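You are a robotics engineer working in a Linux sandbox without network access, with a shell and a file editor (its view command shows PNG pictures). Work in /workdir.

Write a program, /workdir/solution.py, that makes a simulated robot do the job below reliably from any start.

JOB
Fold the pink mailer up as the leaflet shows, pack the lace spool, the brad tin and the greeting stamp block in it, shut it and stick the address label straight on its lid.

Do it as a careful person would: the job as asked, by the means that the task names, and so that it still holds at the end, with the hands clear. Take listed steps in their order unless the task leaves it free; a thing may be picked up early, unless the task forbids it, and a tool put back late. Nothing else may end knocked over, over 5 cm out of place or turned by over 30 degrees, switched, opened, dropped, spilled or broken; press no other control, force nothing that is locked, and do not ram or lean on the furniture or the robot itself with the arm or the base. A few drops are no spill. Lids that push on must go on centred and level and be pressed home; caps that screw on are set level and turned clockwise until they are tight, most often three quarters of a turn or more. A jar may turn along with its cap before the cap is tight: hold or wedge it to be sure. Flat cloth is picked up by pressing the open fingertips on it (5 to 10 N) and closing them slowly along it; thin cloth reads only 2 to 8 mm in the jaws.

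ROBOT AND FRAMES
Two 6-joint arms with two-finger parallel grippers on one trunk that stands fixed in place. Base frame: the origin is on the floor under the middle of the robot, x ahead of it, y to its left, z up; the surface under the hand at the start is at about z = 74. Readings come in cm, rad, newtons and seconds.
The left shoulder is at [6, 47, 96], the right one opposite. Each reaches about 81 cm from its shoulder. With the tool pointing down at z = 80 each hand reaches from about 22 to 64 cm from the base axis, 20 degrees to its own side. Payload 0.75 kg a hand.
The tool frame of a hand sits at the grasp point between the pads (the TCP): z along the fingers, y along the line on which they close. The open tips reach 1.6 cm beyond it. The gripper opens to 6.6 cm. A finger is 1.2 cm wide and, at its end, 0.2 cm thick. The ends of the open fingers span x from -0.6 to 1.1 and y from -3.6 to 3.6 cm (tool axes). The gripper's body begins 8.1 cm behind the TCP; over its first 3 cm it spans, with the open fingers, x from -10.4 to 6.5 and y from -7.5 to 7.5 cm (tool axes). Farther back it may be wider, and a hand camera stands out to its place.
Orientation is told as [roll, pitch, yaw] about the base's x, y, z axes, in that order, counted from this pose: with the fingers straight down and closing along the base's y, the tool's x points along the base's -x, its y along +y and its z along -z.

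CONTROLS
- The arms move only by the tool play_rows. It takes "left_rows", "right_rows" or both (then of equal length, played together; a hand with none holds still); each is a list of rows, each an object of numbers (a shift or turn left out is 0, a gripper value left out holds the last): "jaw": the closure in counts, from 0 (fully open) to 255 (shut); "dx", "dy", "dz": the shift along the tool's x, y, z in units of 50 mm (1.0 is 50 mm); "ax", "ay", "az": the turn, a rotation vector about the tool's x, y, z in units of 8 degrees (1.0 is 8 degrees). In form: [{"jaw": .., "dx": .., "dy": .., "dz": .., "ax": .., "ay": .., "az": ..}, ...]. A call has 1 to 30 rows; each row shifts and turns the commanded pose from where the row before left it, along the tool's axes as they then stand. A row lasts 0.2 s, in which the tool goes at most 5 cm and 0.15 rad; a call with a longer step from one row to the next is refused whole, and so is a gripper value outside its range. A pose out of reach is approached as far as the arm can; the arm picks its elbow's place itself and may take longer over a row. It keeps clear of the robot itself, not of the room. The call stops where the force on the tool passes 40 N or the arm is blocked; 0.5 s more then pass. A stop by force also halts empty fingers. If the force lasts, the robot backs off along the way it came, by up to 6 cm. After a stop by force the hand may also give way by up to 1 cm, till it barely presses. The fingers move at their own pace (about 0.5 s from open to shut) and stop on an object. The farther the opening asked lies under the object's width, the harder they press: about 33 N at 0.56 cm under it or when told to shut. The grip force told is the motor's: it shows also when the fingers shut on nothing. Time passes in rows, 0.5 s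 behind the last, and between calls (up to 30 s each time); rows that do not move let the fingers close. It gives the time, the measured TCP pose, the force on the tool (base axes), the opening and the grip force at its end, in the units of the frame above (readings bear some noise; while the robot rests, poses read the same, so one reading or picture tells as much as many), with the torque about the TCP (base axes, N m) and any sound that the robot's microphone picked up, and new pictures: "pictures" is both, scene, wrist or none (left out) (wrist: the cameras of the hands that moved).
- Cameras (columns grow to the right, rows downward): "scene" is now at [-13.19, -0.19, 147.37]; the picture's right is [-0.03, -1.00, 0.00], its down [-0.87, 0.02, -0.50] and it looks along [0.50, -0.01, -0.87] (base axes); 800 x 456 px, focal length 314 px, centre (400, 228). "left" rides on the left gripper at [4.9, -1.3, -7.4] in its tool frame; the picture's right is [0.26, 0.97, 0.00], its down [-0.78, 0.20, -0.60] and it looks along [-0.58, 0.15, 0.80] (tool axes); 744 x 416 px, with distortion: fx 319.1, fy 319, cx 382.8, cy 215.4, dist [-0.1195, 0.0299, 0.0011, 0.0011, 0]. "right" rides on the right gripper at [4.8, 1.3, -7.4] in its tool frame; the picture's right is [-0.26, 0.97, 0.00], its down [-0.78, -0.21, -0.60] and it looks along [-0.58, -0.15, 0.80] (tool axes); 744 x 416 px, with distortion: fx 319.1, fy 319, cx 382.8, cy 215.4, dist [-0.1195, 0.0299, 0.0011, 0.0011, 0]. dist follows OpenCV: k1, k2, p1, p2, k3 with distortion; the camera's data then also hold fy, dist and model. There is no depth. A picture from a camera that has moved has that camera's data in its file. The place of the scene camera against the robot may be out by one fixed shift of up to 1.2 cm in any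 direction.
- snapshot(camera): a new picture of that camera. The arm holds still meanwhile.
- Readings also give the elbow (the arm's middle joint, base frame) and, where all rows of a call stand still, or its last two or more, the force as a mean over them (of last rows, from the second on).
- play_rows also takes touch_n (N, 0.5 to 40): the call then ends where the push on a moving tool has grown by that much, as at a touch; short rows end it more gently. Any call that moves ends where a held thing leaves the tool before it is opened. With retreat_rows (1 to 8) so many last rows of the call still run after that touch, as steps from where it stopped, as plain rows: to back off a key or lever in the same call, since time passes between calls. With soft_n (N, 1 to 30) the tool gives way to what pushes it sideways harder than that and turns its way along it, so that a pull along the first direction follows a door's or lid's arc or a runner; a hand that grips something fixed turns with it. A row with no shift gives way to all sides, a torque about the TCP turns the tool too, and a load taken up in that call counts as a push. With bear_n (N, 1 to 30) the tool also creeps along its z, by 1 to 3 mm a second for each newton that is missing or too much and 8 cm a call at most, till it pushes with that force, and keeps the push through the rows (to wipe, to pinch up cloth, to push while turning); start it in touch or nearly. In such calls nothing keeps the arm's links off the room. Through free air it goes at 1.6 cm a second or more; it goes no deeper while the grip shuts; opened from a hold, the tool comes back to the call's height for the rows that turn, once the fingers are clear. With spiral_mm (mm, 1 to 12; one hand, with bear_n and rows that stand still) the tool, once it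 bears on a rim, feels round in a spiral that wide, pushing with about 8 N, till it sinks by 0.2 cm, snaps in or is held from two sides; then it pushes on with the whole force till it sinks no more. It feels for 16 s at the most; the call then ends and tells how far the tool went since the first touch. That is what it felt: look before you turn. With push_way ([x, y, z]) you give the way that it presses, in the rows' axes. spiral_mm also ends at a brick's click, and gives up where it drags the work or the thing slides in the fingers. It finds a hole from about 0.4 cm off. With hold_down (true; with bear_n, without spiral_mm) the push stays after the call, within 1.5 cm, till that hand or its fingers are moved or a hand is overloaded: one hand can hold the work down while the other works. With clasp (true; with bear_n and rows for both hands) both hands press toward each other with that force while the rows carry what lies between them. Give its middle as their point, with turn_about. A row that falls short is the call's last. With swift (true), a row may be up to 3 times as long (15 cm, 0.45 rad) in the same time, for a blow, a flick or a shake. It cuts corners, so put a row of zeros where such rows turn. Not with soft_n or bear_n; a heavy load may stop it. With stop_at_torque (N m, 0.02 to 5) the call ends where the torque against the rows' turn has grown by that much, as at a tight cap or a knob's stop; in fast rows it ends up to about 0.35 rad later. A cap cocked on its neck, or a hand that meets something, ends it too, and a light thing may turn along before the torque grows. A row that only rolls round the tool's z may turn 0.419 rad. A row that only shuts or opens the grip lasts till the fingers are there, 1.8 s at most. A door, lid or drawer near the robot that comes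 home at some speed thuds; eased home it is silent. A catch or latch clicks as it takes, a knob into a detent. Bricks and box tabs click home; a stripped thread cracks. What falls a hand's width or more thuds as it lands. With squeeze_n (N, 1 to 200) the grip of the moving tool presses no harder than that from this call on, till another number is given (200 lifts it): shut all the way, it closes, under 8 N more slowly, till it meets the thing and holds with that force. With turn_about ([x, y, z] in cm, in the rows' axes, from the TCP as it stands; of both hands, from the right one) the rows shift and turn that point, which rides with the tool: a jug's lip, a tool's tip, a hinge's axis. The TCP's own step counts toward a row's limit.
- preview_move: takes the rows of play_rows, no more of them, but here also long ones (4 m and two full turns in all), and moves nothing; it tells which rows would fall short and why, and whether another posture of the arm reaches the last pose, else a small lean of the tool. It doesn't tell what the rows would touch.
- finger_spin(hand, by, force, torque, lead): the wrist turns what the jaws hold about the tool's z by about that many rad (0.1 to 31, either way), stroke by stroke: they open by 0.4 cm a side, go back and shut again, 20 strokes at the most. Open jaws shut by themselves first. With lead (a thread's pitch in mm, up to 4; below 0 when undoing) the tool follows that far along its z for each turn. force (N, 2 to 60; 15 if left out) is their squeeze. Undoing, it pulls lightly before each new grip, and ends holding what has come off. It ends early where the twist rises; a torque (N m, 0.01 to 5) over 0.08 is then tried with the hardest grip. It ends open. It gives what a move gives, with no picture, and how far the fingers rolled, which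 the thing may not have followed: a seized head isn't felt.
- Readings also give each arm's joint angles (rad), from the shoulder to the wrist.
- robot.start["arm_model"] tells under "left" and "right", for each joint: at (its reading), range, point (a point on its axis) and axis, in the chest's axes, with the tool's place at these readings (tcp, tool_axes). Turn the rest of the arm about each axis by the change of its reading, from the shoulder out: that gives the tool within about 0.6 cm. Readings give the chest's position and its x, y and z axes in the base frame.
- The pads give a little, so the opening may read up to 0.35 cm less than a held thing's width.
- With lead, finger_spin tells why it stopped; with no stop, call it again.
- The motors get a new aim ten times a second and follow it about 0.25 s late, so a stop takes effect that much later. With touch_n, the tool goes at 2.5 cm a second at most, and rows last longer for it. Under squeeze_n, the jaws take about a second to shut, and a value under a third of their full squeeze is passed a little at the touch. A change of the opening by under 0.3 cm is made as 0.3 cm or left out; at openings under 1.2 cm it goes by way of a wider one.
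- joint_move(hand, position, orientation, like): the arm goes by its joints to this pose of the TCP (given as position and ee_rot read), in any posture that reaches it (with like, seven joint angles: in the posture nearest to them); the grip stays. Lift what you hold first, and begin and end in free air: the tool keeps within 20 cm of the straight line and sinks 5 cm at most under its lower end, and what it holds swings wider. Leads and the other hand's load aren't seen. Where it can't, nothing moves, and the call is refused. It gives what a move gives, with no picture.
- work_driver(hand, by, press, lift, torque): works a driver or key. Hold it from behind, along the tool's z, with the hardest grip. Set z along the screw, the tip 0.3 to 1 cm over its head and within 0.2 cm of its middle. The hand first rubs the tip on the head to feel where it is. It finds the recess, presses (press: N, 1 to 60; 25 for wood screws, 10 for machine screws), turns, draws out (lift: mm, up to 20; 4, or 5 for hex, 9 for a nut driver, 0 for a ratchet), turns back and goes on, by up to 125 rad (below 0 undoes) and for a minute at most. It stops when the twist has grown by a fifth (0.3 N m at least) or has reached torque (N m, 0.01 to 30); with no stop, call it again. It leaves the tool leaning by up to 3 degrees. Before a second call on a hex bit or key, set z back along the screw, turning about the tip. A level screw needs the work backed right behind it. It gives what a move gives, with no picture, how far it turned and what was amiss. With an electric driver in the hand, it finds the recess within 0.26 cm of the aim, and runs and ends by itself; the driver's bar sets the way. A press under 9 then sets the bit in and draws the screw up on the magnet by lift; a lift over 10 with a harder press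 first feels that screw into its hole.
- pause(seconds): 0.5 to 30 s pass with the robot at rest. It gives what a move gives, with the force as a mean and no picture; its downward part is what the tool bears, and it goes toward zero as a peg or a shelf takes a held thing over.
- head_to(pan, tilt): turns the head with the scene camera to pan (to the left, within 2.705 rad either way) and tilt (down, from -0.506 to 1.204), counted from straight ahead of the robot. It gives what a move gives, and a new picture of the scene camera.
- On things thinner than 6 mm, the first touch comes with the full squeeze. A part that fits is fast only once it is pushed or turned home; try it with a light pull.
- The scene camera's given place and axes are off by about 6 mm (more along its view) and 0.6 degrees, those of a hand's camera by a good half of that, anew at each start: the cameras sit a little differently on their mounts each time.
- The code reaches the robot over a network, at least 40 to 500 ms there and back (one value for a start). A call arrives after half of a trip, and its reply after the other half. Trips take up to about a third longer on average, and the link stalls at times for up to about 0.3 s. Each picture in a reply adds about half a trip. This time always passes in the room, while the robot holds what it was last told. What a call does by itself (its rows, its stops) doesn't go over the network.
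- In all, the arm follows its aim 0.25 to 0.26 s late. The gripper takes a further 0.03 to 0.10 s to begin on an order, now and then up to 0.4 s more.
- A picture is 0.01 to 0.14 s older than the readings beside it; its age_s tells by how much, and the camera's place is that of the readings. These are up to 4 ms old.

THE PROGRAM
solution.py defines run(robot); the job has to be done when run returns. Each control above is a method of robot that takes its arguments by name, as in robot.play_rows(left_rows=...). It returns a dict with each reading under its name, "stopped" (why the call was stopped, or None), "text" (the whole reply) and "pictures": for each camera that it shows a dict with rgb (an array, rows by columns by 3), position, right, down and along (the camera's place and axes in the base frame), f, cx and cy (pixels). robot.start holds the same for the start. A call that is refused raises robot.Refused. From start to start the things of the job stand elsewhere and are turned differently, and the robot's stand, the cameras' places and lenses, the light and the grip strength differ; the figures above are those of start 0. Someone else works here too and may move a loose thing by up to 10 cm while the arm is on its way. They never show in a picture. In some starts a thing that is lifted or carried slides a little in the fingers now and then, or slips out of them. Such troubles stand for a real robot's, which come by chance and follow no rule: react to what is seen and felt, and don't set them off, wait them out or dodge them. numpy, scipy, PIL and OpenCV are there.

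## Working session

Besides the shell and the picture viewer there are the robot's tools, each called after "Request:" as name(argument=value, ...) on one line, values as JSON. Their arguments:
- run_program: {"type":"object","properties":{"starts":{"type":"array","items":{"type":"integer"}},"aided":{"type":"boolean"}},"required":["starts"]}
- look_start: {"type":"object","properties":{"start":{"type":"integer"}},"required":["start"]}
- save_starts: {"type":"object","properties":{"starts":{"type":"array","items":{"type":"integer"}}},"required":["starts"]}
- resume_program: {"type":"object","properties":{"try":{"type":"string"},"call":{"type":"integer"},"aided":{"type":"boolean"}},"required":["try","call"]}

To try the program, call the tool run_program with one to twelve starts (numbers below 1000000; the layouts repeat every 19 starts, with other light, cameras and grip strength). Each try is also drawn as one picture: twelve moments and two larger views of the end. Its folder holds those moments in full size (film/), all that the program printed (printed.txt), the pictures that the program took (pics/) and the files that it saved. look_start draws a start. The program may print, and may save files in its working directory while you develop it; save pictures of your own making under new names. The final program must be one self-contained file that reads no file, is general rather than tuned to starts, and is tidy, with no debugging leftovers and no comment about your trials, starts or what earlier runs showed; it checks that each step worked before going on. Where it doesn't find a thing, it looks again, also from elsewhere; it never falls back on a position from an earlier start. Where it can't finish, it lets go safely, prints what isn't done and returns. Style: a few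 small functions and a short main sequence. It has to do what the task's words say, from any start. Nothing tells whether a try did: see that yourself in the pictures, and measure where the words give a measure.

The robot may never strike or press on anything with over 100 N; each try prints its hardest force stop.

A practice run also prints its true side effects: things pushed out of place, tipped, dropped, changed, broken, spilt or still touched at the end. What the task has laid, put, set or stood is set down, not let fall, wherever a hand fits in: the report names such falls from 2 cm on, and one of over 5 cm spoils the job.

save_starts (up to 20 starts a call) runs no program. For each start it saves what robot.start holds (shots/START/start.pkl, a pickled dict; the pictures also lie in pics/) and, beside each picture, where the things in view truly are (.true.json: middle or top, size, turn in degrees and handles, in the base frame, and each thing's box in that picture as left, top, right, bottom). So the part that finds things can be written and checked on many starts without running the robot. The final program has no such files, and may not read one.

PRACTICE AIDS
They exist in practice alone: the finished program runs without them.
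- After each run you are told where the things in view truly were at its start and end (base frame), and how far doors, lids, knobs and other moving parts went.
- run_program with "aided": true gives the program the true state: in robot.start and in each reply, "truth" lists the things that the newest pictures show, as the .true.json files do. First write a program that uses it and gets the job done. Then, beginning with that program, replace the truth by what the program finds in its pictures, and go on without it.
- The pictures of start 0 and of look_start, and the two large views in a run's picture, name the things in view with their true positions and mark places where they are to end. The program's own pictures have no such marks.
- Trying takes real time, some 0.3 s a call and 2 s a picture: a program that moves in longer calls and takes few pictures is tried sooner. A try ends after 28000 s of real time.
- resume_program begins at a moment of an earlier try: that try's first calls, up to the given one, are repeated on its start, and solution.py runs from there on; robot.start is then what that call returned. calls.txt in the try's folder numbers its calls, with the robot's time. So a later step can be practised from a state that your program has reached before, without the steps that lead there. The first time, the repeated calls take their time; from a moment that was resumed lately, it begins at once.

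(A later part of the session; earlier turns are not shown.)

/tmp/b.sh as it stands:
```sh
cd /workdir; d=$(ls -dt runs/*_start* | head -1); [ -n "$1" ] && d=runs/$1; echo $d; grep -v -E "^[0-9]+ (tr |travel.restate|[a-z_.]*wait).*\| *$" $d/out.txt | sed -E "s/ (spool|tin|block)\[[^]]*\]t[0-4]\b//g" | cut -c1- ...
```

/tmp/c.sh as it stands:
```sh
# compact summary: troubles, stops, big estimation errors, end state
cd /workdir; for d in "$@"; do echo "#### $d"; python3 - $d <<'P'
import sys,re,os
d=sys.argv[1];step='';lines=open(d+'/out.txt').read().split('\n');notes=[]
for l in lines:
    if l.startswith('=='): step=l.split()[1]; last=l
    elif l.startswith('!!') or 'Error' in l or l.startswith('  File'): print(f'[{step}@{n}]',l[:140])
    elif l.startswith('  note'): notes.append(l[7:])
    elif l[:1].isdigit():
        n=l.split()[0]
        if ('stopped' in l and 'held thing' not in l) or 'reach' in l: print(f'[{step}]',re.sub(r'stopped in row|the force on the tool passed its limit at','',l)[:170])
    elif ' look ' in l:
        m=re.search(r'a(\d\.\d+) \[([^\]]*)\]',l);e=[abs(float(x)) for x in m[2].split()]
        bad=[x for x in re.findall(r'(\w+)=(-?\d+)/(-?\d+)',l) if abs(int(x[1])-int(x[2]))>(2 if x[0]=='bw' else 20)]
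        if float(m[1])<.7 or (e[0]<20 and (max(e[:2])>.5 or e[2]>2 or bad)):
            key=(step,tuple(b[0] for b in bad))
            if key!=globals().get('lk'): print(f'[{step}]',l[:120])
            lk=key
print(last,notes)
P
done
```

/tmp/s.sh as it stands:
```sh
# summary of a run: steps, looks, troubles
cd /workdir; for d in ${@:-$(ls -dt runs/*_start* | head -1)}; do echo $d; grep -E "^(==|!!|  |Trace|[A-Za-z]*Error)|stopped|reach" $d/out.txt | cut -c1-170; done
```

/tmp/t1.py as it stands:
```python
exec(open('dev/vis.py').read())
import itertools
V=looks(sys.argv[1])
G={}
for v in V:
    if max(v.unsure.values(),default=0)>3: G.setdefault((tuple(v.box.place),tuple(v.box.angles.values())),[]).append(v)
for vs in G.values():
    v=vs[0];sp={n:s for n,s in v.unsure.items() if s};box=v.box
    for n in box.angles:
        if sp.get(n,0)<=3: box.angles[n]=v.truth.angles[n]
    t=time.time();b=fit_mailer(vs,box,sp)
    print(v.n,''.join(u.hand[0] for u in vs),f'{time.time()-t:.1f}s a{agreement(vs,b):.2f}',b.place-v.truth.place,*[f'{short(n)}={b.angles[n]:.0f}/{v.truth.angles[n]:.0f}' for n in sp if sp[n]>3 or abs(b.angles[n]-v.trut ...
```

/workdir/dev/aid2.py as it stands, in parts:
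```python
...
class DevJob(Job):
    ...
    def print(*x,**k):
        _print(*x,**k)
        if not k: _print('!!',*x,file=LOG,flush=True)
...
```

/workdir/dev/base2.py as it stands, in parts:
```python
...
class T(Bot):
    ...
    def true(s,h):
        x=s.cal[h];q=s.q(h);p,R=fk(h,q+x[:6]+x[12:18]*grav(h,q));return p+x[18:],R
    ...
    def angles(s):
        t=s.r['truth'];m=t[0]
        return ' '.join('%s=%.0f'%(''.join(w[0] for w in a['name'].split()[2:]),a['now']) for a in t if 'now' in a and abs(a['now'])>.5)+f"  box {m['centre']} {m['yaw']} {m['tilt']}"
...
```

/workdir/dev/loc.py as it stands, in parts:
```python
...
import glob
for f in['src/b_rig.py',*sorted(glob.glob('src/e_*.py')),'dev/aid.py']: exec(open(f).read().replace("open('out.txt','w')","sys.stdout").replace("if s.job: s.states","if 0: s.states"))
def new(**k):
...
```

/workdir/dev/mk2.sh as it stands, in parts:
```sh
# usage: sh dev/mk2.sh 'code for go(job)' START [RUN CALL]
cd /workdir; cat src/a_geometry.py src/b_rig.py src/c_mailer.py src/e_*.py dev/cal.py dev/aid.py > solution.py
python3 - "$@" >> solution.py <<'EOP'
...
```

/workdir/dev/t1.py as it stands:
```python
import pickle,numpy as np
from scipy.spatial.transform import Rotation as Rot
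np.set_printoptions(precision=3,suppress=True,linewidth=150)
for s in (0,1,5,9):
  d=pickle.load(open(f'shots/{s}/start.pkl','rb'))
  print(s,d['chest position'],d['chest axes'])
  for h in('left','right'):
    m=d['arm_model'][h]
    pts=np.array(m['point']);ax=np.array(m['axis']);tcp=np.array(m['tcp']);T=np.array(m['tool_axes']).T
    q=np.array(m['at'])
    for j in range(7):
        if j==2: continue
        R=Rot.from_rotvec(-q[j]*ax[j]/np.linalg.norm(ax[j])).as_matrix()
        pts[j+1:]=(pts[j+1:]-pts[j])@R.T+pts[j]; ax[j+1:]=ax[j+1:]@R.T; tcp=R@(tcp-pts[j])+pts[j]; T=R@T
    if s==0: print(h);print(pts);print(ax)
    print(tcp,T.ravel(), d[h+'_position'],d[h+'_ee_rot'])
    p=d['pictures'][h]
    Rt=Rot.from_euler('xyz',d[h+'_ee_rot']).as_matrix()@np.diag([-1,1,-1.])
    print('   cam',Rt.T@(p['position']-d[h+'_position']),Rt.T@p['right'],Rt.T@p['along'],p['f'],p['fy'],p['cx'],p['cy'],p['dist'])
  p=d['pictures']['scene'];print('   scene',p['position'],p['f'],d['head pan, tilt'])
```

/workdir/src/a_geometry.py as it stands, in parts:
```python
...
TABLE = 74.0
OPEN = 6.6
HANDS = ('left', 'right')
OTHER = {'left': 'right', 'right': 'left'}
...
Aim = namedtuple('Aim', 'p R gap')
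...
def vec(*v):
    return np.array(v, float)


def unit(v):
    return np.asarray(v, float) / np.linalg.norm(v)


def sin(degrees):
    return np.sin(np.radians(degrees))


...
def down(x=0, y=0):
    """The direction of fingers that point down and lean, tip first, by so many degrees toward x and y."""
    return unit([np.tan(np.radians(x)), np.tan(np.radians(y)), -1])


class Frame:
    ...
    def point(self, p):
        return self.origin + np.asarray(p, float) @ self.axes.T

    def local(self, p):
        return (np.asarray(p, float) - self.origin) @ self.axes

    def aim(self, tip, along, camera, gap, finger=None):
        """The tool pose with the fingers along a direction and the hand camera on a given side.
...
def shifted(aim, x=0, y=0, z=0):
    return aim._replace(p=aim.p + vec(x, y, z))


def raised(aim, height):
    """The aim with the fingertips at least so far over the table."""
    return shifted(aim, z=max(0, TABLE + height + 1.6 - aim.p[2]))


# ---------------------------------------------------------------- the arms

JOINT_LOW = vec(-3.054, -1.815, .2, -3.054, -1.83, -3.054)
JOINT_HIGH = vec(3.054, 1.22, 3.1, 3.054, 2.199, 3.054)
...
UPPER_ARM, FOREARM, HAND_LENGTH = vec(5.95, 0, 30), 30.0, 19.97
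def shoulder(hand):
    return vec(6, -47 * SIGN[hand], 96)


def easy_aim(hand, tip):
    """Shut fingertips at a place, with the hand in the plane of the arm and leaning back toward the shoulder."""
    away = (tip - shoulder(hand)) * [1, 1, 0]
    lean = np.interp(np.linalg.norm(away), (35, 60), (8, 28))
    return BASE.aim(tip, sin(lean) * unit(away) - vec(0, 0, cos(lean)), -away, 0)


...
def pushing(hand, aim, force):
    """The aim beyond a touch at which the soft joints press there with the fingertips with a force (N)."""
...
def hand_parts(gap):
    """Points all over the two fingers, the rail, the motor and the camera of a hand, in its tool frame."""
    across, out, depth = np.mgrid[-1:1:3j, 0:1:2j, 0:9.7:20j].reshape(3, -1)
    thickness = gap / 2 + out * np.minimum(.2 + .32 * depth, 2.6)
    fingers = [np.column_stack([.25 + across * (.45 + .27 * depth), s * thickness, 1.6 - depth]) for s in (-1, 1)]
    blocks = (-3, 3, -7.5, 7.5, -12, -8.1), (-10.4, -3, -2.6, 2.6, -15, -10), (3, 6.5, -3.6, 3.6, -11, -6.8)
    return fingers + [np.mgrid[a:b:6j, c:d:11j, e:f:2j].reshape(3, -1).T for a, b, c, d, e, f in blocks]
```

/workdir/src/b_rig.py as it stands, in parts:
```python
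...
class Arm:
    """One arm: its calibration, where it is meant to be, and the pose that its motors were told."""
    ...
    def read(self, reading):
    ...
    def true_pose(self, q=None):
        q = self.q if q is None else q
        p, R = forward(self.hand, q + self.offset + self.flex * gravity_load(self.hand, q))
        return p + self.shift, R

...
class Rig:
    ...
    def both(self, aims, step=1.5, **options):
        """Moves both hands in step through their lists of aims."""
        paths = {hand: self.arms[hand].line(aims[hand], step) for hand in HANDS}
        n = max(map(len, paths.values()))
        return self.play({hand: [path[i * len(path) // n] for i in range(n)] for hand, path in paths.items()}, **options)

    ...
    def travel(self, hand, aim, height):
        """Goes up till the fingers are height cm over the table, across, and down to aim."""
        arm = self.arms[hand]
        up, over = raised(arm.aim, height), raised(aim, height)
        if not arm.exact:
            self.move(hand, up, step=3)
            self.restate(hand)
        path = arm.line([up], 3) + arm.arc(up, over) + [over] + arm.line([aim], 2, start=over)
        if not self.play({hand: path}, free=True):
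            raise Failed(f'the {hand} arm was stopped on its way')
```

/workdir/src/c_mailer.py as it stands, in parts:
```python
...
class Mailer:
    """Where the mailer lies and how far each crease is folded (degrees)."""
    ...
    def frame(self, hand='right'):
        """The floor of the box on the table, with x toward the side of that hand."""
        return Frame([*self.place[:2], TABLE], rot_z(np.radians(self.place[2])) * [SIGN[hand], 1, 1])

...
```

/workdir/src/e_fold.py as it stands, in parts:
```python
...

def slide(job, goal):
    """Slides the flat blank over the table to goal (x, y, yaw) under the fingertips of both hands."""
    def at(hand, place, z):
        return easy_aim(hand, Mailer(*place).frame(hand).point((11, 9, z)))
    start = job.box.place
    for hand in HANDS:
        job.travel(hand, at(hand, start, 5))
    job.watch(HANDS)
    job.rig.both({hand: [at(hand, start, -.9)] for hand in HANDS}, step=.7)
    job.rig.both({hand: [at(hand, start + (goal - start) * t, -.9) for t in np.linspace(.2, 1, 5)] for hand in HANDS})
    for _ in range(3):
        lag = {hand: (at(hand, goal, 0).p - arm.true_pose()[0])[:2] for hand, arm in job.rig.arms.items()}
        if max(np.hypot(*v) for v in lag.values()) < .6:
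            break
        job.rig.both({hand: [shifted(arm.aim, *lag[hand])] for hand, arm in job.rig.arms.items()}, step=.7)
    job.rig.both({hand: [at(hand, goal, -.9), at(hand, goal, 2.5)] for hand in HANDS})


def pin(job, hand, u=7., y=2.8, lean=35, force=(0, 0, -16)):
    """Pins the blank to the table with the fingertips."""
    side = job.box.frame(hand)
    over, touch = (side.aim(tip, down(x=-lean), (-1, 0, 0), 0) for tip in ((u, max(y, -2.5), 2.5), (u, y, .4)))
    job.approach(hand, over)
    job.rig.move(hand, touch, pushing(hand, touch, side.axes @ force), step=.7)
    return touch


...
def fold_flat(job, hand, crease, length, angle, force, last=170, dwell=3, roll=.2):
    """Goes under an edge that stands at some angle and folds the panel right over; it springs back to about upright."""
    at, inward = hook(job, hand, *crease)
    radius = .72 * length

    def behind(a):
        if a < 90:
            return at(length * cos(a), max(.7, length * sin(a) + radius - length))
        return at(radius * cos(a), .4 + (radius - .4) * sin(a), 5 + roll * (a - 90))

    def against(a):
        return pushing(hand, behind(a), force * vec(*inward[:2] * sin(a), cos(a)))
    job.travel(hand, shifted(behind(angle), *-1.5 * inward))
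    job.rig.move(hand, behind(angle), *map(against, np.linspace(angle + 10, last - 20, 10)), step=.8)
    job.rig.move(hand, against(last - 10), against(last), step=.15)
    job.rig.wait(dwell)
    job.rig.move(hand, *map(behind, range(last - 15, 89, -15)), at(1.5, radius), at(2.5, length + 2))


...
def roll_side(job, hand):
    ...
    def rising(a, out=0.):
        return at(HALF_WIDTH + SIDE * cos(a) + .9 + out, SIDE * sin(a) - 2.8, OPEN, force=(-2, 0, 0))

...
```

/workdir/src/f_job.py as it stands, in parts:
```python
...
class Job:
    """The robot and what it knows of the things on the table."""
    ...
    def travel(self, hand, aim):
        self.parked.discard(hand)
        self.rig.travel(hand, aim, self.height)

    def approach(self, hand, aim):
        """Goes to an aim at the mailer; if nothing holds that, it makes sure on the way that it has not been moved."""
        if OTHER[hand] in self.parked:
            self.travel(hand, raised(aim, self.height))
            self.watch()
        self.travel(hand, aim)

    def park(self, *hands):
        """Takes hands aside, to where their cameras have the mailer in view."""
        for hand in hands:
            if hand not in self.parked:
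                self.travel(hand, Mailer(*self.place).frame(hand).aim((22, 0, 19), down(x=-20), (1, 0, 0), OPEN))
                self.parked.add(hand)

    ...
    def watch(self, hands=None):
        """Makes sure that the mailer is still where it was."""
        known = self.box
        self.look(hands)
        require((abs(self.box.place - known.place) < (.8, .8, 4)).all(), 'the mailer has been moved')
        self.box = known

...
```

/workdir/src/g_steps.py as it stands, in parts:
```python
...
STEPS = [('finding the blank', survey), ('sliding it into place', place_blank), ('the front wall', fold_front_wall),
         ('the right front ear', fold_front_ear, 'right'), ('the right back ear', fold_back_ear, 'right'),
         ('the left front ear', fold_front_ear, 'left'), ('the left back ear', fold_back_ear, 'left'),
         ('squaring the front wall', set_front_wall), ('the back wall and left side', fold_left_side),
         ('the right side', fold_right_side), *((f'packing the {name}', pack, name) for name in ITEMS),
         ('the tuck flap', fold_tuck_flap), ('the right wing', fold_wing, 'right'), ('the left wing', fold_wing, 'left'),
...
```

Request:
run_program(starts=[1,2,3,4], aided=true)

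```text
start 1: the program ran to its end; ended at 620 s after 266 calls; force stops 7, the hardest at 51 N; side effects: none; picture: runs/079_start1/film.png
truly, at the start (base frame, cm): pink mailer middle [33.2, -6.1, 74.1], turned -127.0 degrees; lace spool middle [30.2, 33.8, 75.3], turned 86.0 degrees; pink mailer inside top [33.5, -6.4, 74.3], turned -127.0 degrees; brad tin middle [29.5, 24.4, 75.3], turned -94.0 degrees; greeting stamp block middle [34.8, 28.7, 75.3], turned -94.0 degrees; address label middle [41.7, 28.2, 82.0], turned -94.0 degrees; pink mailer front wall middle [26.2, -0.8, 74.1], turned to 0.0 degrees (shut 90.0, open 0.0); pink mailer left outer wall middle [40.8, 3.8, 74.1], turned to -0.0 degrees (shut 90.0, open 0.0); pink mailer back wall middle [40.2, -11.5, 74.1], turned to -0.0 degrees (shut 90.0, open 0.0); pink mailer left front ear middle [33.3, 8.3, 74.1], turned to -0.0 degrees (shut 90.0, open 0.0); pink mailer left wall top middle [42.9, 6.6, 74.1], turned to 0.0 degrees (shut 90.0, open 0.0); pink mailer left back ear middle [47.1, -2.3, 74.1], turned to 0.0 degrees (shut 90.0, open 0.0); pink mailer left inner wall middle [45.0, 9.3, 74.1], turned to 0.0 degrees (shut 90.0, open 0.0); pink mailer right outer wall middle [25.6, -16.1, 74.1], turned to -0.0 degrees (shut 90.0, open 0.0); pink mailer right back ear middle [33.1, -20.5, 74.1], turned to 0.0 degrees (shut 90.0, open 0.0); pink mailer lid middle [47.0, -16.7, 74.1], turned to -0.0 degrees (shut 90.0, open 0.0)
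truly, at the end (base frame, cm): pink mailer middle [38.4, -4.3, 74.1], turned -84.0 degrees; lace spool middle [31.1, 31.2, 75.3], turned 90.0 degrees; pink mailer inside top [38.8, -4.3, 74.3], turned -84.0 degrees; brad tin middle [31.2, 21.8, 75.3], turned -90.0 degrees; greeting stamp block middle [36.2, 26.5, 75.3], turned -90.0 degrees; address label middle [43.1, 26.5, 82.0], turned -89.0 degrees; pink mailer left inner wall middle [36.2, 15.0, 74.2], turned to -0.0 degrees (shut 90.0, open 0.0); pink mailer left wall top middle [36.6, 11.5, 74.2], turned to 0.2 degrees (shut 90.0, open 0.0); pink mailer left front ear middle [33.9, 4.4, 77.4], turned to 85.4 degrees (shut 90.0, open 0.0); pink mailer right inner wall middle [40.6, -23.6, 74.2], turned to -0.0 degrees (shut 90.0, open 0.0); label feeder middle [47.2, 26.5, 78.2], turned -89.0 degrees; pink mailer left outer wall middle [37.0, 8.1, 74.1], turned to 0.0 degrees (shut 90.0, open 0.0); pink mailer right wall top middle [40.2, -20.2, 74.2], turned to 0.2 degrees (shut 90.0, open 0.0); pink mailer right front ear middle [36.0, -13.6, 77.4], turned to 90.6 degrees (shut 90.0, open 0.0); brown project board middle [41.0, 26.5, 74.2], turned -89.0 degrees; pink mailer left back ear middle [45.8, 7.9, 75.1], turned to 23.5 degrees (shut 90.0, open 0.0)
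truly, parts that move: pink mailer front wall turns from 90 (shut) to 0 (open) degrees: 0 at the start, 0 to 156.1 on the way, 83.5 at the end; pink mailer left outer wall turns from 90 (shut) to 0 (open) degrees: -0 at the start, -0 to 0.1 on the way, 0 at the end; pink mailer back wall turns from 90 (shut) to 0 (open) degrees: -0 at the start, -0 to -0 on the way, -0 at the end; pink mailer left front ear turns from 90 (shut) to 0 (open) degrees: -0 at the start, -62.4 to 149.2 on the way, 85.4 at the end; pink mailer left wall top turns from 90 (shut) to 0 (open) degrees: 0 at the start, 0 to 0.2 on the way, 0.2 at the end; pink mailer left back ear turns from 90 (shut) to 0 (open) degrees: 0 at the start, 0 to 53.6 on the way, 23.5 at the end; pink mailer left inner wall turns from 90 (shut) to 0 (open) degrees: 0 at the start, 0 to 0 on the way, -0 at the end; pink mailer right outer wall turns from 90 (shut) to 0 (open) degrees: -0 at the start, -0 to 0.1 on the way, 0 at the end
the left back ear: the left arm was stopped on its way
the left back ear: the left arm was stopped on its way
the left back ear: the left arm was stopped on its way
the left back ear: the left arm was stopped on its way
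NOT DONE the left back ear

start 2: the program ran to its end; ended at 1047 s after 456 calls; force stops 2, the hardest at 53 N; side effects: none; picture: runs/079_start2/film.png
truly, at the start (base frame, cm): pink mailer middle [28.0, -4.6, 74.1], turned -65.0 degrees; lace spool middle [35.7, 33.5, 75.3], turned 82.0 degrees; pink mailer inside top [28.3, -4.4, 74.3], turned -65.0 degrees; brad tin middle [34.3, 24.2, 75.3], turned -98.0 degrees; greeting stamp block middle [40.0, 28.2, 75.3], turned -98.0 degrees; address label middle [46.7, 27.2, 82.0], turned -98.0 degrees; pink mailer back wall middle [36.0, -0.9, 74.1], turned to -0.0 degrees (shut 90.0, open 0.0); pink mailer lid middle [43.8, 2.7, 74.1], turned to -0.0 degrees (shut 90.0, open 0.0); pink mailer left back ear middle [31.0, 9.5, 74.1], turned to 0.0 degrees (shut 90.0, open 0.0); pink mailer right back ear middle [40.6, -11.4, 74.1], turned to 0.0 degrees (shut 90.0, open 0.0); pink mailer left lid wing middle [39.4, 12.3, 74.1], turned to 0.0 degrees (shut 90.0, open 0.0); pink mailer left outer wall middle [22.7, 6.8, 74.1], turned to -0.0 degrees (shut 90.0, open 0.0); pink mailer right lid wing middle [48.2, -6.8, 74.1], turned to 0.0 degrees (shut 90.0, open 0.0); pink mailer right outer wall middle [33.2, -15.9, 74.1], turned to -0.0 degrees (shut 90.0, open 0.0); pink mailer front wall middle [20.0, -8.3, 74.1], turned to 0.0 degrees (shut 90.0, open 0.0); brick chimney middle [45.5, 41.5, 75.7], turned -82.0 degrees
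truly, at the end (base frame, cm): pink mailer middle [37.1, -0.7, 74.1], turned -90.0 degrees; address label middle [37.2, -2.6, 80.4], turned -90.0 degrees; pink mailer right wall top middle [37.0, -9.7, 80.4], turned to 91.6 degrees (shut 90.0, open 0.0); pink mailer left wall top middle [37.1, 8.4, 80.5], turned to 82.2 degrees (shut 90.0, open 0.0); label feeder middle [50.8, 26.6, 78.2], turned -98.0 degrees; pink mailer right outer wall middle [37.0, -10.0, 77.3], turned to 89.6 degrees (shut 90.0, open 0.0); pink mailer left outer wall middle [37.2, 8.7, 77.3], turned to 89.6 degrees (shut 90.0, open 0.0); brown project board middle [44.7, 27.5, 74.2], turned -98.0 degrees; pink mailer right inner wall middle [37.0, -9.3, 77.3], turned to 87.7 degrees (shut 90.0, open 0.0); pink mailer left inner wall middle [37.1, 8.0, 77.4], turned to 97.1 degrees (shut 90.0, open 0.0); pink mailer right lid wing middle [37.2, -8.3, 77.9], turned to 102.8 degrees (shut 90.0, open 0.0); pink mailer left lid wing middle [37.3, 7.0, 78.0], turned to 102.9 degrees (shut 90.0, open 0.0); pink t-shirt middle [45.8, -40.4, 77.3], its own corners (two of the hem, then the upper outer ends) [[43.4, -43.3, 74.1], [44.5, -37.4, 74.1], [42.8, -31.5, 74.1], [50.4, -45.0, 74.1]], the middle of its top edge [47.2, -37.7, 80.0], 19% lying open; pink mailer lid middle [37.2, -0.7, 80.2], turned to 91.5 degrees (shut 90.0, open 0.0); brick chimney middle [45.5, 41.5, 75.7], turned -82.0 degrees; pink mailer back wall middle [42.7, -0.7, 77.3], turned to 90.9 degrees (shut 90.0, open 0.0)
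truly, parts that move: pink mailer back wall turns from 90 (shut) to 0 (open) degrees: -0 at the start, -0 to 91.2 on the way, 90.9 at the end; pink mailer lid turns from 90 (shut) to 0 (open) degrees: -0 at the start, -0.8 to 91.5 on the way, 91.5 at the end; pink mailer left back ear turns from 90 (shut) to 0 (open) degrees: 0 at the start, 0 to 156.2 on the way, 89.5 at the end; pink mailer right back ear turns from 90 (shut) to 0 (open) degrees: 0 at the start, 0 to 156.9 on the way, 89.5 at the end; pink mailer left lid wing turns from 90 (shut) to 0 (open) degrees: 0 at the start, 0 to 172 on the way, 102.9 at the end; pink mailer left outer wall turns from 90 (shut) to 0 (open) degrees: -0 at the start, -0 to 90.4 on the way, 89.6 at the end; pink mailer right lid wing turns from 90 (shut) to 0 (open) degrees: 0 at the start, -12.2 to 172 on the way, 102.8 at the end; pink mailer right outer wall turns from 90 (shut) to 0 (open) degrees: -0 at the start, -0 to 90.4 on the way, 89.6 at the end

start 3: the program ran to its end; ended at 530 s after 238 calls; force stops 0; side effects: none; picture: runs/079_start3/film.png
truly, at the start (base frame, cm): pink mailer middle [31.2, -2.5, 74.1], turned -92.0 degrees; lace spool middle [29.0, 38.9, 75.3], turned 93.0 degrees; pink mailer inside top [31.6, -2.5, 74.3], turned -92.0 degrees; brad tin middle [29.5, 29.5, 75.3], turned -87.0 degrees; greeting stamp block middle [34.2, 34.5, 75.3], turned -87.0 degrees; address label middle [41.0, 34.8, 82.0], turned -87.0 degrees; pink mailer front wall middle [22.4, -2.2, 74.1], turned to 0.0 degrees (shut 90.0, open 0.0); pink mailer left outer wall middle [31.6, 10.0, 74.1], turned to -0.0 degrees (shut 90.0, open 0.0); pink mailer left front ear middle [22.9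, 9.3, 74.1], turned to -0.0 degrees (shut 90.0, open 0.0); pink mailer left wall top middle [31.7, 13.5, 74.1], turned to 0.0 degrees (shut 90.0, open 0.0); pink mailer back wall middle [40.0, -2.7, 74.1], turned to -0.0 degrees (shut 90.0, open 0.0); pink mailer left back ear middle [40.2, 8.8, 74.1], turned to 0.0 degrees (shut 90.0, open 0.0); pink mailer left inner wall middle [31.8, 16.9, 74.1], turned to 0.0 degrees (shut 90.0, open 0.0); pink mailer right front ear middle [22.2, -13.7, 74.1], turned to -0.0 degrees (shut 90.0, open 0.0); pink mailer right outer wall middle [30.9, -15.0, 74.1], turned to -0.0 degrees (shut 90.0, open 0.0); pink mailer right back ear middle [39.6, -14.2, 74.1], turned to 0.0 degrees (shut 90.0, open 0.0)
truly, at the end (base frame, cm): pink mailer middle [37.2, -2.9, 74.2], turned -89.0 degrees; lace spool middle [29.0, 38.9, 75.3], turned 93.0 degrees; pink mailer inside top [37.6, -2.9, 74.3], turned -89.0 degrees; brad tin middle [29.5, 29.5, 75.3], turned -87.0 degrees; greeting stamp block middle [34.2, 34.5, 75.3], turned -87.0 degrees; address label middle [41.0, 34.8, 82.0], turned -87.0 degrees; pink mailer right inner wall middle [37.6, -22.3, 74.2], turned to 0.0 degrees (shut 90.0, open 0.0); pink mailer left inner wall middle [36.8, 16.5, 74.2], turned to 0.0 degrees (shut 90.0, open 0.0); pink mailer right wall top middle [37.6, -18.8, 74.2], turned to -0.0 degrees (shut 90.0, open 0.0); pink mailer left wall top middle [36.9, 13.1, 74.2], turned to -0.0 degrees (shut 90.0, open 0.0); pink t-shirt middle [45.8, -35.4, 77.3], its own corners (two of the hem, then the upper outer ends) [[43.4, -38.3, 74.1], [44.4, -32.4, 74.1], [42.8, -26.5, 74.1], [50.4, -40.0, 74.1]], the middle of its top edge [47.2, -32.7, 80.0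], 19% lying open; pink mailer right front ear middle [34.4, -12.1, 77.1], turned to 85.5 degrees (shut 90.0, open 0.0); pink mailer left front ear middle [34.0, 6.3, 77.1], turned to 84.8 degrees (shut 90.0, open 0.0); pink mailer right outer wall middle [37.5, -15.4, 74.2], turned to 0.0 degrees (shut 90.0, open 0.0); pink mailer left outer wall middle [37.0, 9.6, 74.2], turned to 0.0 degrees (shut 90.0, open 0.0); pink mailer left back ear middle [45.7, 6.3, 76.7], turned to 89.2 degrees (shut 90.0, open 0.0)
truly, parts that move: pink mailer front wall turns from 90 (shut) to 0 (open) degrees: 0 at the start, 0 to 154.4 on the way, 92.4 at the end; pink mailer left outer wall turns from 90 (shut) to 0 (open) degrees: -0 at the start, -0 to -0 on the way, 0 at the end; pink mailer left front ear turns from 90 (shut) to 0 (open) degrees: -0 at the start, -56.8 to 149 on the way, 84.8 at the end; pink mailer left wall top turns from 90 (shut) to 0 (open) degrees: 0 at the start, 0 to 0 on the way, -0 at the end; pink mailer back wall turns from 90 (shut) to 0 (open) degrees: -0 at the start, -0 to 0.1 on the way, -0 at the end; pink mailer left back ear turns from 90 (shut) to 0 (open) degrees: 0 at the start, 0 to 155.1 on the way, 89.2 at the end; pink mailer left inner wall turns from 90 (shut) to 0 (open) degrees: 0 at the start, 0 to 0 on the way, 0 at the end; pink mailer right front ear turns from 90 (shut) to 0 (open) degrees: -0 at the start, -56.8 to 150 on the way, 85.5 at the end
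the back wall and left side: a place is out of the right arm's reach
the back wall and left side: a place is out of the right arm's reach
the back wall and left side: a place is out of the right arm's reach
the back wall and left side: a place is out of the right arm's reach
NOT DONE the back wall and left side

start 4: the program ran to its end; ended at 623 s after 243 calls; force stops 1, the hardest at 60 N; side effects: none; picture: runs/079_start4/film.png
truly, at the start (base frame, cm): pink mailer middle [31.7, -9.6, 74.1], turned -78.0 degrees; lace spool middle [23.6, 29.9, 75.3], turned 92.0 degrees; pink mailer inside top [32.1, -9.5, 74.3], turned -78.0 degrees; brad tin middle [23.9, 20.5, 75.3], turned -88.0 degrees; greeting stamp block middle [28.7, 25.4, 75.3], turned -88.0 degrees; address label middle [35.6, 25.6, 82.0], turned -88.0 degrees; label feeder middle [39.6, 25.8, 78.2], turned -88.0 degrees; brick chimney middle [40.5, 36.5, 75.7], turned -82.0 degrees; little street lamp middle [47.0, 38.0, 77.8], turned 90.0 degrees; brown project board middle [33.5, 25.6, 74.2], turned -88.0 degrees; little shop counter middle [41.0, 44.5, 75.7], turned -85.0 degrees; pink mailer left outer wall middle [29.2, 2.7, 74.1], turned to -0.0 degrees (shut 90.0, open 0.0); little rose pot middle [47.5, 45.8, 75.6], turned 90.0 degrees; pink mailer left front ear middle [20.9, -0.1, 74.1], turned to -0.0 degrees (shut 90.0, open 0.0); pink mailer front wall middle [23.1, -11.3, 74.1], turned to 0.0 degrees (shut 90.0, open 0.0); pink mailer left wall top middle [28.4, 6.1, 74.1], turned to 0.0 degrees (shut 90.0, open 0.0)
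truly, at the end (base frame, cm): pink mailer middle [38.9, -7.8, 77.8], turned -90.0 degrees; lace spool middle [23.6, 29.9, 75.3], turned 92.0 degrees; brad tin middle [23.9, 20.5, 75.3], turned -88.0 degrees; greeting stamp block middle [28.8, 25.4, 75.3], turned -88.0 degrees; address label middle [35.6, 25.6, 82.0], turned -88.0 degrees; pink mailer left inner wall middle [43.3, 8.9, 83.0], turned to 1.3 degrees (shut 90.0, open 0.0); pink mailer left wall top middle [41.8, 6.5, 81.1], turned to 2.6 degrees (shut 90.0, open 0.0); pink mailer right inner wall middle [38.9, -27.2, 78.0], turned to 0.0 degrees (shut 90.0, open 0.0); pink mailer left front ear middle [38.4, 1.4, 82.2], turned to 86.1 degrees (shut 90.0, open 0.0); pink mailer right wall top middle [38.9, -23.8, 77.9], turned to 0.3 degrees (shut 90.0, open 0.0); pink mailer left outer wall middle [40.3, 3.9, 79.4], turned to 41.4 degrees (shut 90.0, open 0.0); pink mailer right front ear middle [38.3, -17.0, 82.3], turned to 85.2 degrees (shut 90.0, open 0.0); pink mailer right outer wall middle [38.8, -20.3, 77.9], turned to 0.6 degrees (shut 90.0, open 0.0); label feeder middle [39.7, 25.7, 78.2], turned -88.0 degrees; pink t-shirt middle [40.8, -45.4, 77.3], its own corners (two of the hem, then the upper outer ends) [[38.4, -48.3, 74.1], [39.4, -42.4, 74.1], [37.8, -36.5, 74.1], [45.4, -50.0, 74.1]], the middle of its top edge [42.2, -42.7, 80.0], 19% lying open; pink mailer left back ear middle [46.2, 1.2, 76.7], turned to 89.1 degrees (shut 90.0, open 0.0)
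truly, parts that move: pink mailer left outer wall turns from 90 (shut) to 0 (open) degrees: -0 at the start, -0 to 90.3 on the way, 41.4 at the end; pink mailer left front ear turns from 90 (shut) to 0 (open) degrees: -0 at the start, -61.8 to 149.9 on the way, 86.1 at the end; pink mailer front wall turns from 90 (shut) to 0 (open) degrees: 0 at the start, 0 to 155.9 on the way, 88.6 at the end; pink mailer left wall top turns from 90 (shut) to 0 (open) degrees: 0 at the start, 0 to 14.2 on the way, 2.6 at the end; pink mailer left inner wall turns from 90 (shut) to 0 (open) degrees: 0 at the start, 0 to 13.6 on the way, 1.3 at the end; pink mailer left back ear turns from 90 (shut) to 0 (open) degrees: 0 at the start, 0 to 153.6 on the way, 89.1 at the end; pink mailer left lid wing turns from 90 (shut) to 0 (open) degrees: 0 at the start, 0 to 0.1 on the way, 0.1 at the end; pink mailer right inner wall turns from 90 (shut) to 0 (open) degrees: 0 at the start, 0 to 0.1 on the way, 0 at the end
the back wall and left side: the left arm was stopped on its way
the back wall and left side: the mailer does not look as it should
the back wall and left side: the mailer does not look as it should
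the back wall and left side: the mailer does not look as it should
NOT DONE the back wall and left side
```

```bash
cd /workdir; sh /tmp/c.sh $(ls -d runs/*_start* | tail -4)
```

```text
#### runs/079_start1
[1] 48 slide.both l [11.3 9.8 0.7] e[0.3 0.7 1.6] F[0 0 4] w0.0 r [10.6 9.1 0.6] e[-0.4 0.1 1.5] F[-2 0 0] w0.0 |  box[33.9 -5.9 -129 0]  9 (right hand):  50 N (t
[1] 49 slide.both l [12.5 9.3 1.2] e[-4.1 5.9 2] F[1 -7 2] w0.0 r [8.4 10 0.6] e[7.3 -6.5 1.5] F[-1 2 3] w0.0 |  box[35.1 -4.8 -126 0]  4 (right hand):  47 N (t
[1] 64 slide.both l [11.4 10 0.7] e[0.4 0.9 1.6] F[1 -3 4] w0.0 r [10.5 9.2 0.6] e[-0.4 0.1 1.5] F[-1 0 2] w0.0 |  box[36.6 -4.2 -126 0]  9 (right hand):  51 N (t
[6] 194 tr l [14.9 8.9 4.3] e[-0.3 0.8 3.6] F[-3 2 2] w0.0 |  box[38.2 -4.6 -84 0] spool[30.3 33.2 74.4 87]t0 tin[29.8 23.8 74.4 -93]t0 block[35 28.3 74.4 -93]t0 label[41.9 2
[6@194] !! the left back ear: the left arm was stopped on its way
[6] 214 tr l [14.7 9 4.3] e[-0.6 1 3.6] F[-5 5 2] w0.0 |  spool[30.6 32.5 74.4 88]t0 tin[30.2 23.1 74.4 -92]t0 block[35.4 27.7 74.4 -92]t0 label[42.3 27.4 82 -92]t0  22 (left
[6@214] !! the left back ear: the left arm was stopped on its way
[6] 234 tr l [14.6 9 4.4] e[-0.6 1 3.7] F[-5 6 1] w0.0 |  spool[30.8 31.9 74.4 89]t0 tin[30.7 22.5 74.4 -91]t0 block[35.8 27.1 74.4 -91]t0 label[42.7 26.9 82 -90]t0  22 (left
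[6@234] !! the left back ear: the left arm was stopped on its way
[6] 254 tr l [14.7 9 4.4] e[-0.5 1 3.6] F[-3 4 1] w0.0 |  box[38.4 -4.3 -84 0] spool[31.1 31.2 74.4 90]t0 tin[31.2 21.8 74.4 -90]t0 block[36.2 26.5 74.4 -90]t0 label[43.1 26.
[6@254] !! the left back ear: the left arm was stopped on its way
[6@266] !! NOT DONE the left back ear
== 6 the left back ear from call 179 []
#### runs/079_start2
[1] 48 slide.both l [10.7 9.1 0.6] e[-0.3 0.1 1.5] F[-1 0 1] w0.0 r [11.3 9.9 0.5] e[0.3 0.9 1.4] F[-1 4 3] w0.0 |  box[29 -5 -63 0]  9 (left hand):  42 N (th
[8]   235 look l a0.82 [0.5 0.2 1.3] low=44/90
[8] 242 roll_side.grip l [9.4 -0.6 0.5] e[-1.3 1.1 2.4] F[0 0 2] w2.0 | lwt=76 liw=103  1 (left hand):  53 N (th
[13]   350 look r a0.81 [0.2 0.2 2.4] bw=91/89
[15]   383 look l a0.85 [0.6 0.4 2.6] 
== end at call 456 ['None', '[-0.06  0.1   2.  ]']
#### runs/079_start3
[8@180] !! the back wall and left side: a place is out of the right arm's reach
[8@196] !! the back wall and left side: a place is out of the right arm's reach
[8@212] !! the back wall and left side: a place is out of the right arm's reach
[8@228] !! the back wall and left side: a place is out of the right arm's reach
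[8@238] !! NOT DONE the back wall and left side
== 8 the back wall and left side from call 174 []
#### runs/079_start4
[8]   224 look l a0.93 [-0.3 0.2 0.9] low=44/90
[8] 225 tr l [24.9 -0.5 8.5] e[-0.1 0.1 3] F[1 -2 5] w6.6 |  box[37.7 -8.1 -89 0]  21 (left hand):  60 N (t
[8@225] !! the back wall and left side: the left arm was stopped on its way
[8]   239 look lr a0.01 [-1.3 -0.3 0.9] bw=88/40
[8@237] !! the back wall and left side: the mailer does not look as it should
[8@237] !! the back wall and left side: the mailer does not look as it should
[8@237] !! the back wall and left side: the mailer does not look as it should
[8@237] !! NOT DONE the back wall and left side
== 8 the back wall and left side from call 187 []
```

```bash
cd /workdir; cp /tmp/c.sh /tmp/s.sh /tmp/b.sh /tmp/t1.py dev/; cat > /tmp/lay.py <<'E'
import json,glob,numpy as np
for s in range(19):
    T={}
    for f in glob.glob(f'shots/{s}/pics/*.true.json'):
        d=json.load(open(f)); d=d if isinstance(d,list) else d.get('things',d)
        for x in d: T[x['name']]=x
    g=lambda n:np.round(T[n]['centre'][:2],1).tolist() if n in T else None
    print(s,'box',g('pink mailer'),'feeder',g('label feeder'),round(T['label feeder']['yaw']) if 'label feeder' in T else '','shirt',g('pink t-shirt'),'chim',g('brick chimney'))
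print({n:(x['size']) for n,x in T.items() if 'mailer' not in n})
E
python3 /tmp/lay.py
cat > dev/dry.py <<'E'
import glob,pickle,sys,traceback
exec(''.join(open(f).read() for f in sorted(glob.glob('/workdir/src/[a-g]_*.py'))))
np.set_printoptions(precision=1,suppress=True,linewidth=170)
START=pickle.load(open('/workdir/shots/0/start.pkl','rb'))
class Robot:
    start=START
    class Refused(Exception): pass
def where():
    st=[f.name for f in traceback.extract_stack() if f.name not in('play','move','both','where','<module>','<lambda>','dry','arc','travel','approach','<listcomp>','main')]
    return '.'.join(st[-2:])
_inv=inverse
def loose(hand,p,R):
    global JOINT_LOW,JOINT_HIGH
    a,b=JOINT_LOW,JOINT_HIGH;JOINT_LOW,JOINT_HIGH=a-9,b+9
    q=_inv(hand,p,R);JOINT_LOW,JOINT_HIGH=a,b;return q
def margin(hand,aim):
    """cm left to full stretch, deg left to a joint limit, joint"""
    w=np.linalg.norm(aim.p-HAND_LENGTH*aim.R[:,2]-shoulder(hand));q=loose(hand,aim.p,aim.R)
    if q is None: return 60.58-w,99,0
    m=np.degrees(np.minimum(q-JOINT_LOW,JOINT_HIGH-q));m[2]=99
    return 60.58-w,m.min(),m.argmin()
class DryRig(Rig):
    def play(s,paths,**k):
        w=where()
        for i in range(max(map(len,paths.values()))):
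            for h,p in paths.items():
                a=p[min(i,len(p)-1)];arm=s.arms[h];arm.aim=a;q=loose(h,a.p,a.R)
                if q is not None: arm.q=q
                s.rec.append((w,h,a,s.arms[OTHER[h]].aim))
        return True
    def grip(s,h,gap,squeeze=200):
        s.arms[h].aim=s.arms[h].aim._replace(gap=gap);s.arms[h].gap=gap or 4.1;s.clicks+=1;s.play({h:[s.arms[h].aim]})
    def wait(s,t): pass
    def restate(s,h): pass
_arc=Arm.arc
def arc(s,a,b):
    try: return _arc(s,a,b)
    except Failed: return [b]
Arm.arc=arc
class DryJob(Job):
    def __init__(s,place):
        Job.__init__(s,Robot);s.rig=DryRig(Robot);s.rig.rec=[];s.place=vec(*place);s.box=Mailer(*place)
    def look(s,hands=None):
        if s.box.angles['back wall']==85: s.box.angles['back wall']=88
        if s.box.angles['lid']==85: s.box.angles['lid']=90
        return s.box.angles
    def glance(s,*a): return True
    def view(s,h): return None
spot=lambda *a:vec(0,0,0)
def dry(place,a=2,b=10,things=None):
    job=DryJob(place);job.things=things or {};job.park(*HANDS);job.rig.rec.clear()
    for k,st in enumerate(STEPS[:b]):
        if k<2: continue
        if k==a: job.rig.rec.clear()
        if k>9 and k<a: continue
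        st[1](job,*st[2:])
    return job
def tight(job,cm=1.5,deg=6):
    out={}
    for w,h,a,_ in job.rig.rec:
        r,m,j=margin(h,a);o=out.setdefault(w+':'+h[0],[99,99,0]);o[0]=min(o[0],r)
        if m<o[1]: o[1:]=m,j
    return ' '.join(f'{k}'+(f' {o[0]:.1f}cm' if o[0]<cm else '')+(f' j{o[2]}:{o[1]:.0f}' if o[1]<deg else '')+';' for k,o in out.items() if o[0]<cm or o[1]<deg)
E
cat > /tmp/d1.py <<'E'
exec(open('dev/dry.py').read())
for place in [(37.3,-3,-90),(37.3,-6,-90),(37.3,-9,-90),(37.3,-12,-90),(37.3,-8,-95),(37.3,-8,-85),(38.5,-8,-90)]:
    print(place,tight(dry(place)))
job=dry((37.3,-7,-90));out={}
for w,h,a,_ in job.rig.rec:
    P=Mailer(37.3,-7,-90).frame(h).local(a.p+np.vstack(hand_parts(a.gap))@a.R.T);P=P[P[:,2]<8.7]
    if len(P) and P[:,0].max()>out.get((w,h),[21])[0]: out[w,h]=P[P[:,0].argmax()]
for k,v in out.items(): print(k,v)
E
python3 /tmp/d1.py
```

```text
0 box [31.5, -7.0] feeder None  shirt None chim None
1 box [33.2, -6.1] feeder None  shirt None chim None
2 box [28.0, -4.6] feeder None  shirt None chim [45.5, 41.5]
3 box [31.2, -2.5] feeder None  shirt None chim None
4 box [31.7, -9.6] feeder [39.6, 25.8] -88 shirt None chim [40.5, 36.5]
5 box [28.7, -3.7] feeder [46.7, 26.9] -100 shirt None chim [45.5, 41.5]
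6 box [27.6, -1.4] feeder None  shirt None chim None
7 box [27.9, -1.7] feeder [44.7, 32.6] -97 shirt None chim None
8 box [26.3, -1.1] feeder None  shirt None chim None
9 box [30.3, -11.5] feeder None  shirt None chim None
10 box [29.2, 0.9] feeder None  shirt None chim None
11 box [29.9, -6.8] feeder None  shirt None chim None
12 box [25.0, -5.9] feeder [51.0, 27.8] -97 shirt None chim [45.5, 41.5]
13 box [22.6, 3.3] feeder None  shirt None chim None
14 box [30.9, -3.5] feeder None  shirt None chim None
15 box [31.2, -8.0] feeder [48.5, 27.9] -101 shirt None chim [45.5, 41.5]
16 box [30.7, -4.6] feeder None  shirt None chim [45.5, 41.5]
17 box [32.9, -7.7] feeder [44.7, 29.3] -96 shirt None chim None
18 box [26.2, -3.9] feeder [34.8, 30.2] 84 shirt None chim None
{'lace spool': [4.2, 4.2, 1.7], 'brad tin': [4.0, 4.0, 1.7], 'greeting stamp block': [4.4, 2.4, 1.7], 'address label': [6.0, 8.5, 0.0], 'label feeder': [12.0, 11.8, 7.5]}
(37.3, -3, -90) fold_left_side.raise_back_wall:r -0.4cm j1:3; raise_back_wall.grip:r 1.4cm j1:5; raise_back_wall.swing_back_wall:r 1.4cm j1:5;
(37.3, -6, -90) repin.pin:l j1:5; fold_left_side.raise_back_wall:r 1.3cm;
(37.3, -9, -90) repin.pin:l 0.1cm j1:-2; repin.park:l 0.1cm j1:0; fold_back_ear.pry:l -0.4cm j1:-3;
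(37.3, -12, -90) repin.pin:l -2.2cm; repin.park:l -2.2cm; fold_back_ear.pry:l -1.7cm j1:-8; fold_back_ear.park:l 0.0cm j1:3; fold_back_ear.fold_flat:l 1.1cm j1:1; raise_back_wall.pin:l j1:4; raise_back_wall.unpin:l j1:4; fold_side.park:l 1.5cm; fold_right_side.hold_side:l 1.2cm;
(37.3, -8, -95) repin.pin:l -0.3cm j1:-6; repin.park:l -0.3cm j1:-3; fold_back_ear.pry:l -0.8cm j1:-3;
(37.3, -8, -85) repin.pin:l j1:3; fold_back_ear.pry:l 1.4cm; set_front_wall.square_front_wall:l j5:1; set_front_wall.park:l j5:3; fold_left_side.raise_back_wall:r 1.0cm;
(38.5, -8, -90) repin.pin:l 0.0cm j1:-3; repin.park:l 0.0cm j1:0; fold_back_ear.pry:l -0.5cm j1:-4; fold_left_side.raise_back_wall:r 1.4cm;
('repin.pin', 'left') [24.2 -1.2  6.2]
('fold_front_wall.pry', 'left') [24.2 -1.2  6.2]
('repin.unpin', 'left') [24.7 -1.1  8. ]
('fold_front_wall.fold_flat', 'right') [ 21.7 -12.8   8.5]
('fold_back_ear.fold_flat', 'right') [26.6 11.2  7.1]
('fold_back_ear.fold_flat', 'left') [26.6 11.3  7.1]
('fold_side.raise_side', 'left') [27.2 -1.5  8.7]
('fold_side.roll_side', 'left') [30.4 -2.8  8.5]
('fold_side.raise_side', 'right') [27.2 -1.5  8.7]
('fold_side.roll_side', 'right') [30.5 -2.7  8.5]
```

```bash
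cd /workdir && sh /tmp/b.sh 079_start1 900 | grep "box\[" | sed -E 's/ e\[[^|]*\|//; s/ (spool|tin|block|label)\[.*//' | cut -c1-110 | sed -n 1,24p; python3 - <<'E'
p='src/a_geometry.py';s=open(p).read()
s=s.replace('''def raised(aim, height):
    """The aim with the fingertips at least so far over the table."""
    return shifted(aim, z=max(0, TABLE + height + 1.6 - aim.p[2]))


''','\n')
s=s.replace("aim.p + vec(x, y, z))\n\n\n\n","aim.p + vec(x, y, z))\n\n\n")
s=s.replace('''def easy_aim(''','''def raised(hand, aim, height):
    """The aim with the fingertips at least so far over the table, drawn in as far as the arm's length asks."""
    aim = shifted(aim, z=max(0, TABLE + height + 1.6 - aim.p[2]))
    stretch = aim.p - HAND_LENGTH * aim.R[:, 2] - shoulder(hand)
    return shifted(aim, *-max(0, np.linalg.norm(stretch) - 59) * unit(stretch * [1, 1, 0]))


def easy_aim(''')
open(p,'w').write(s)
p='src/b_rig.py';s=open(p).read()
s=s.replace("raised(arm.aim, height), raised(aim, height)","raised(hand, arm.aim, height), raised(hand, aim, height)")
open(p,'w').write(s)
p='src/f_job.py';s=open(p).read()
s=s.replace("raised(aim, self.height)","raised(hand, aim, self.height)")
open(p,'w').write(s)
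p='src/e_fold.py';s=open(p).read()
a=s.index('def slide');b=s.index('def pin(')
s=s[:a]+'''def slide(job, goal):
    """Slides the blank over the table to goal (x, y, yaw) under the fingertips of both hands."""
    start, flat = job.box.place, job.box.angles['right back ear'] + job.box.angles['left back ear'] < 10

    def at(hand, place, z=.3, force=0):
        aim = easy_aim(hand, Mailer(*place).frame(hand).point((11.5, 9, z) if flat else (13, 4, z)))
        return pushing(hand, aim, vec(0, 0, -force))
    for hand in HANDS:
        job.travel(hand, at(hand, start, 5))
    job.watch(HANDS)
    job.rig.both({hand: [at(hand, start), at(hand, start, force=13)] for hand in HANDS}, step=.5)
    job.rig.both({hand: [at(hand, start + (goal - start) * t, force=16) for t in np.linspace(.2, 1, 5)] for hand in HANDS})
    for _ in range(3):
        lag = {hand: (at(hand, goal).p - arm.true_pose()[0])[:2] for hand, arm in job.rig.arms.items()}
        if max(np.hypot(*v) for v in lag.values()) < .4:
            break
        job.rig.both({hand: [shifted(arm.aim, *lag[hand].clip(-2, 2))] for hand, arm in job.rig.arms.items()}, step=.7)
    here = {hand: Aim(*arm.true_pose(), 0) for hand, arm in job.rig.arms.items()}
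    job.rig.both({hand: [aim, shifted(aim, z=2.5)] for hand, aim in here.items()})
    job.box.place = (start + 3 * goal) / 4


'''+s[b:]
s=s.replace("side.aim(tip, down(x=-lean), (-1, 0, 0), 0)","side.aim(tip, down(x=-lean, y=max(0, 2 * y)), (-1, 0, 0), 0)")
s=s.replace("shifted(behind(angle), *-1.5 * inward)","shifted(behind(angle), *-inward)")
s=s.replace("SIDE * sin(a) - 2.8, OPEN, force","SIDE * sin(a) - 2.8, np.interp(a, (45, 80), (0, OPEN)), force")
open(p,'w').write(s)
E
sed -i 's/(37.3,-3,-90),.*\]:/(37,-4,-90),(37,-6,-90),(37,-8,-90),(37,-10,-90),(37,-8,-95),(37,-5,-85),(38.5,-8,-90)]:/; s/P\[:,2\]<8.7/P[:,2]<8.4/' /tmp/d1.py; python3 /tmp/d1.py
```

```text
1 tr l [38.9 -6.1 29.9]  box[33.2 -6.1 -127 0] 
48 slide.both l [11.3 9.8 0.7]  box[33.9 -5.9 -129 0] stopped in row 9 (right hand): the force on the tool pas
49 slide.both l [12.5 9.3 1.2]  box[35.1 -4.8 -126 0] stopped in row 4 (right hand): the force on the tool pas
50 slide.both l [16.4 3.7 1]  box[35.5 -4.6 -125 0] 
64 slide.both l [11.4 10 0.7]  box[36.6 -4.2 -126 0] stopped in row 9 (right hand): the force on the tool pass
65 slide.both l [14.4 4 0.7]  box[38.3 -3.3 -99 0] 
66 slide.both l [13.6 3 0.7]  box[37.6 -4 -96 0] 
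67 slide.both l [13.9 3 2.3]  box[37.8 -4.1 -97 0] 
80 slide.both l [11.1 10.1 0.6]  box[38.8 -3.8 -97 0] 
81 slide.both l [11.2 9 0.7]  box[38.5 -4.1 -95 0] 
82 slide.both l [10.1 7 0.7]  box[37.3 -5.4 -91 0] 
83 slide.both l [10.4 7.1 2.6]  box[37.7 -5.4 -91 0] 
92 slide.both l [10.8 9.8 0.6]  box[38.5 -5.3 -91 0] 
94 slide.both l [10.7 8 0.7]  box[37.1 -5.7 -90 0] 
113 fold_front_wall.pry r [-3.3 -6.7 4.8] fw=44 box[37.7 -5.7 -89 0] 
139 fold_front_ear.sweep_front_ear r [5.9 -2.9 3.7] fw=80 rfe=158 box[38.5 -5.3 -84 0] 
165 tr l [20.2 1.6 18.9]  box[38 -4.8 -84 0] 
194 tr l [14.9 8.9 4.3]  box[38.2 -4.6 -84 0]
254 tr l [14.7 9 4.4]  box[38.4 -4.3 -84 0]
(37, -4, -90) fold_left_side.raise_back_wall:r 1.4cm;
(37, -6, -90) 
(37, -8, -90) fold_back_ear.pry:l 0.5cm j1:2;
(37, -10, -90) repin.pin:l j1:5; fold_back_ear.pry:l -1.0cm j1:-3;
(37, -8, -95) fold_back_ear.pry:l -0.6cm j1:-4;
(37, -5, -85) set_front_wall.square_front_wall:l j5:1; set_front_wall.park:l j5:2; fold_left_side.raise_back_wall:r 0.5cm j1:5; raise_back_wall.grip:r 1.4cm j1:5; raise_back_wall.swing_back_wall:r 1.4cm j1:5;
(38.5, -8, -90) fold_back_ear.pry:l -0.5cm j1:-4;
('repin.pin', 'left') [24.2 -1.7  6. ]
('fold_front_wall.pry', 'left') [24.2 -1.7  6. ]
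('repin.unpin', 'left') [24.7 -1.8  7.9]
('fold_back_ear.fold_flat', 'right') [26.1 11.2  7.1]
('fold_back_ear.fold_flat', 'left') [26.1 11.3  7.1]
('fold_side.raise_side', 'left') [26.8 -1.5  8.3]
('fold_side.roll_side', 'left') [23.4 -1.2  8.3]
('fold_side.raise_side', 'right') [26.8 -1.5  8.3]
('fold_side.roll_side', 'right') [23.5 -1.1  8.2]
```

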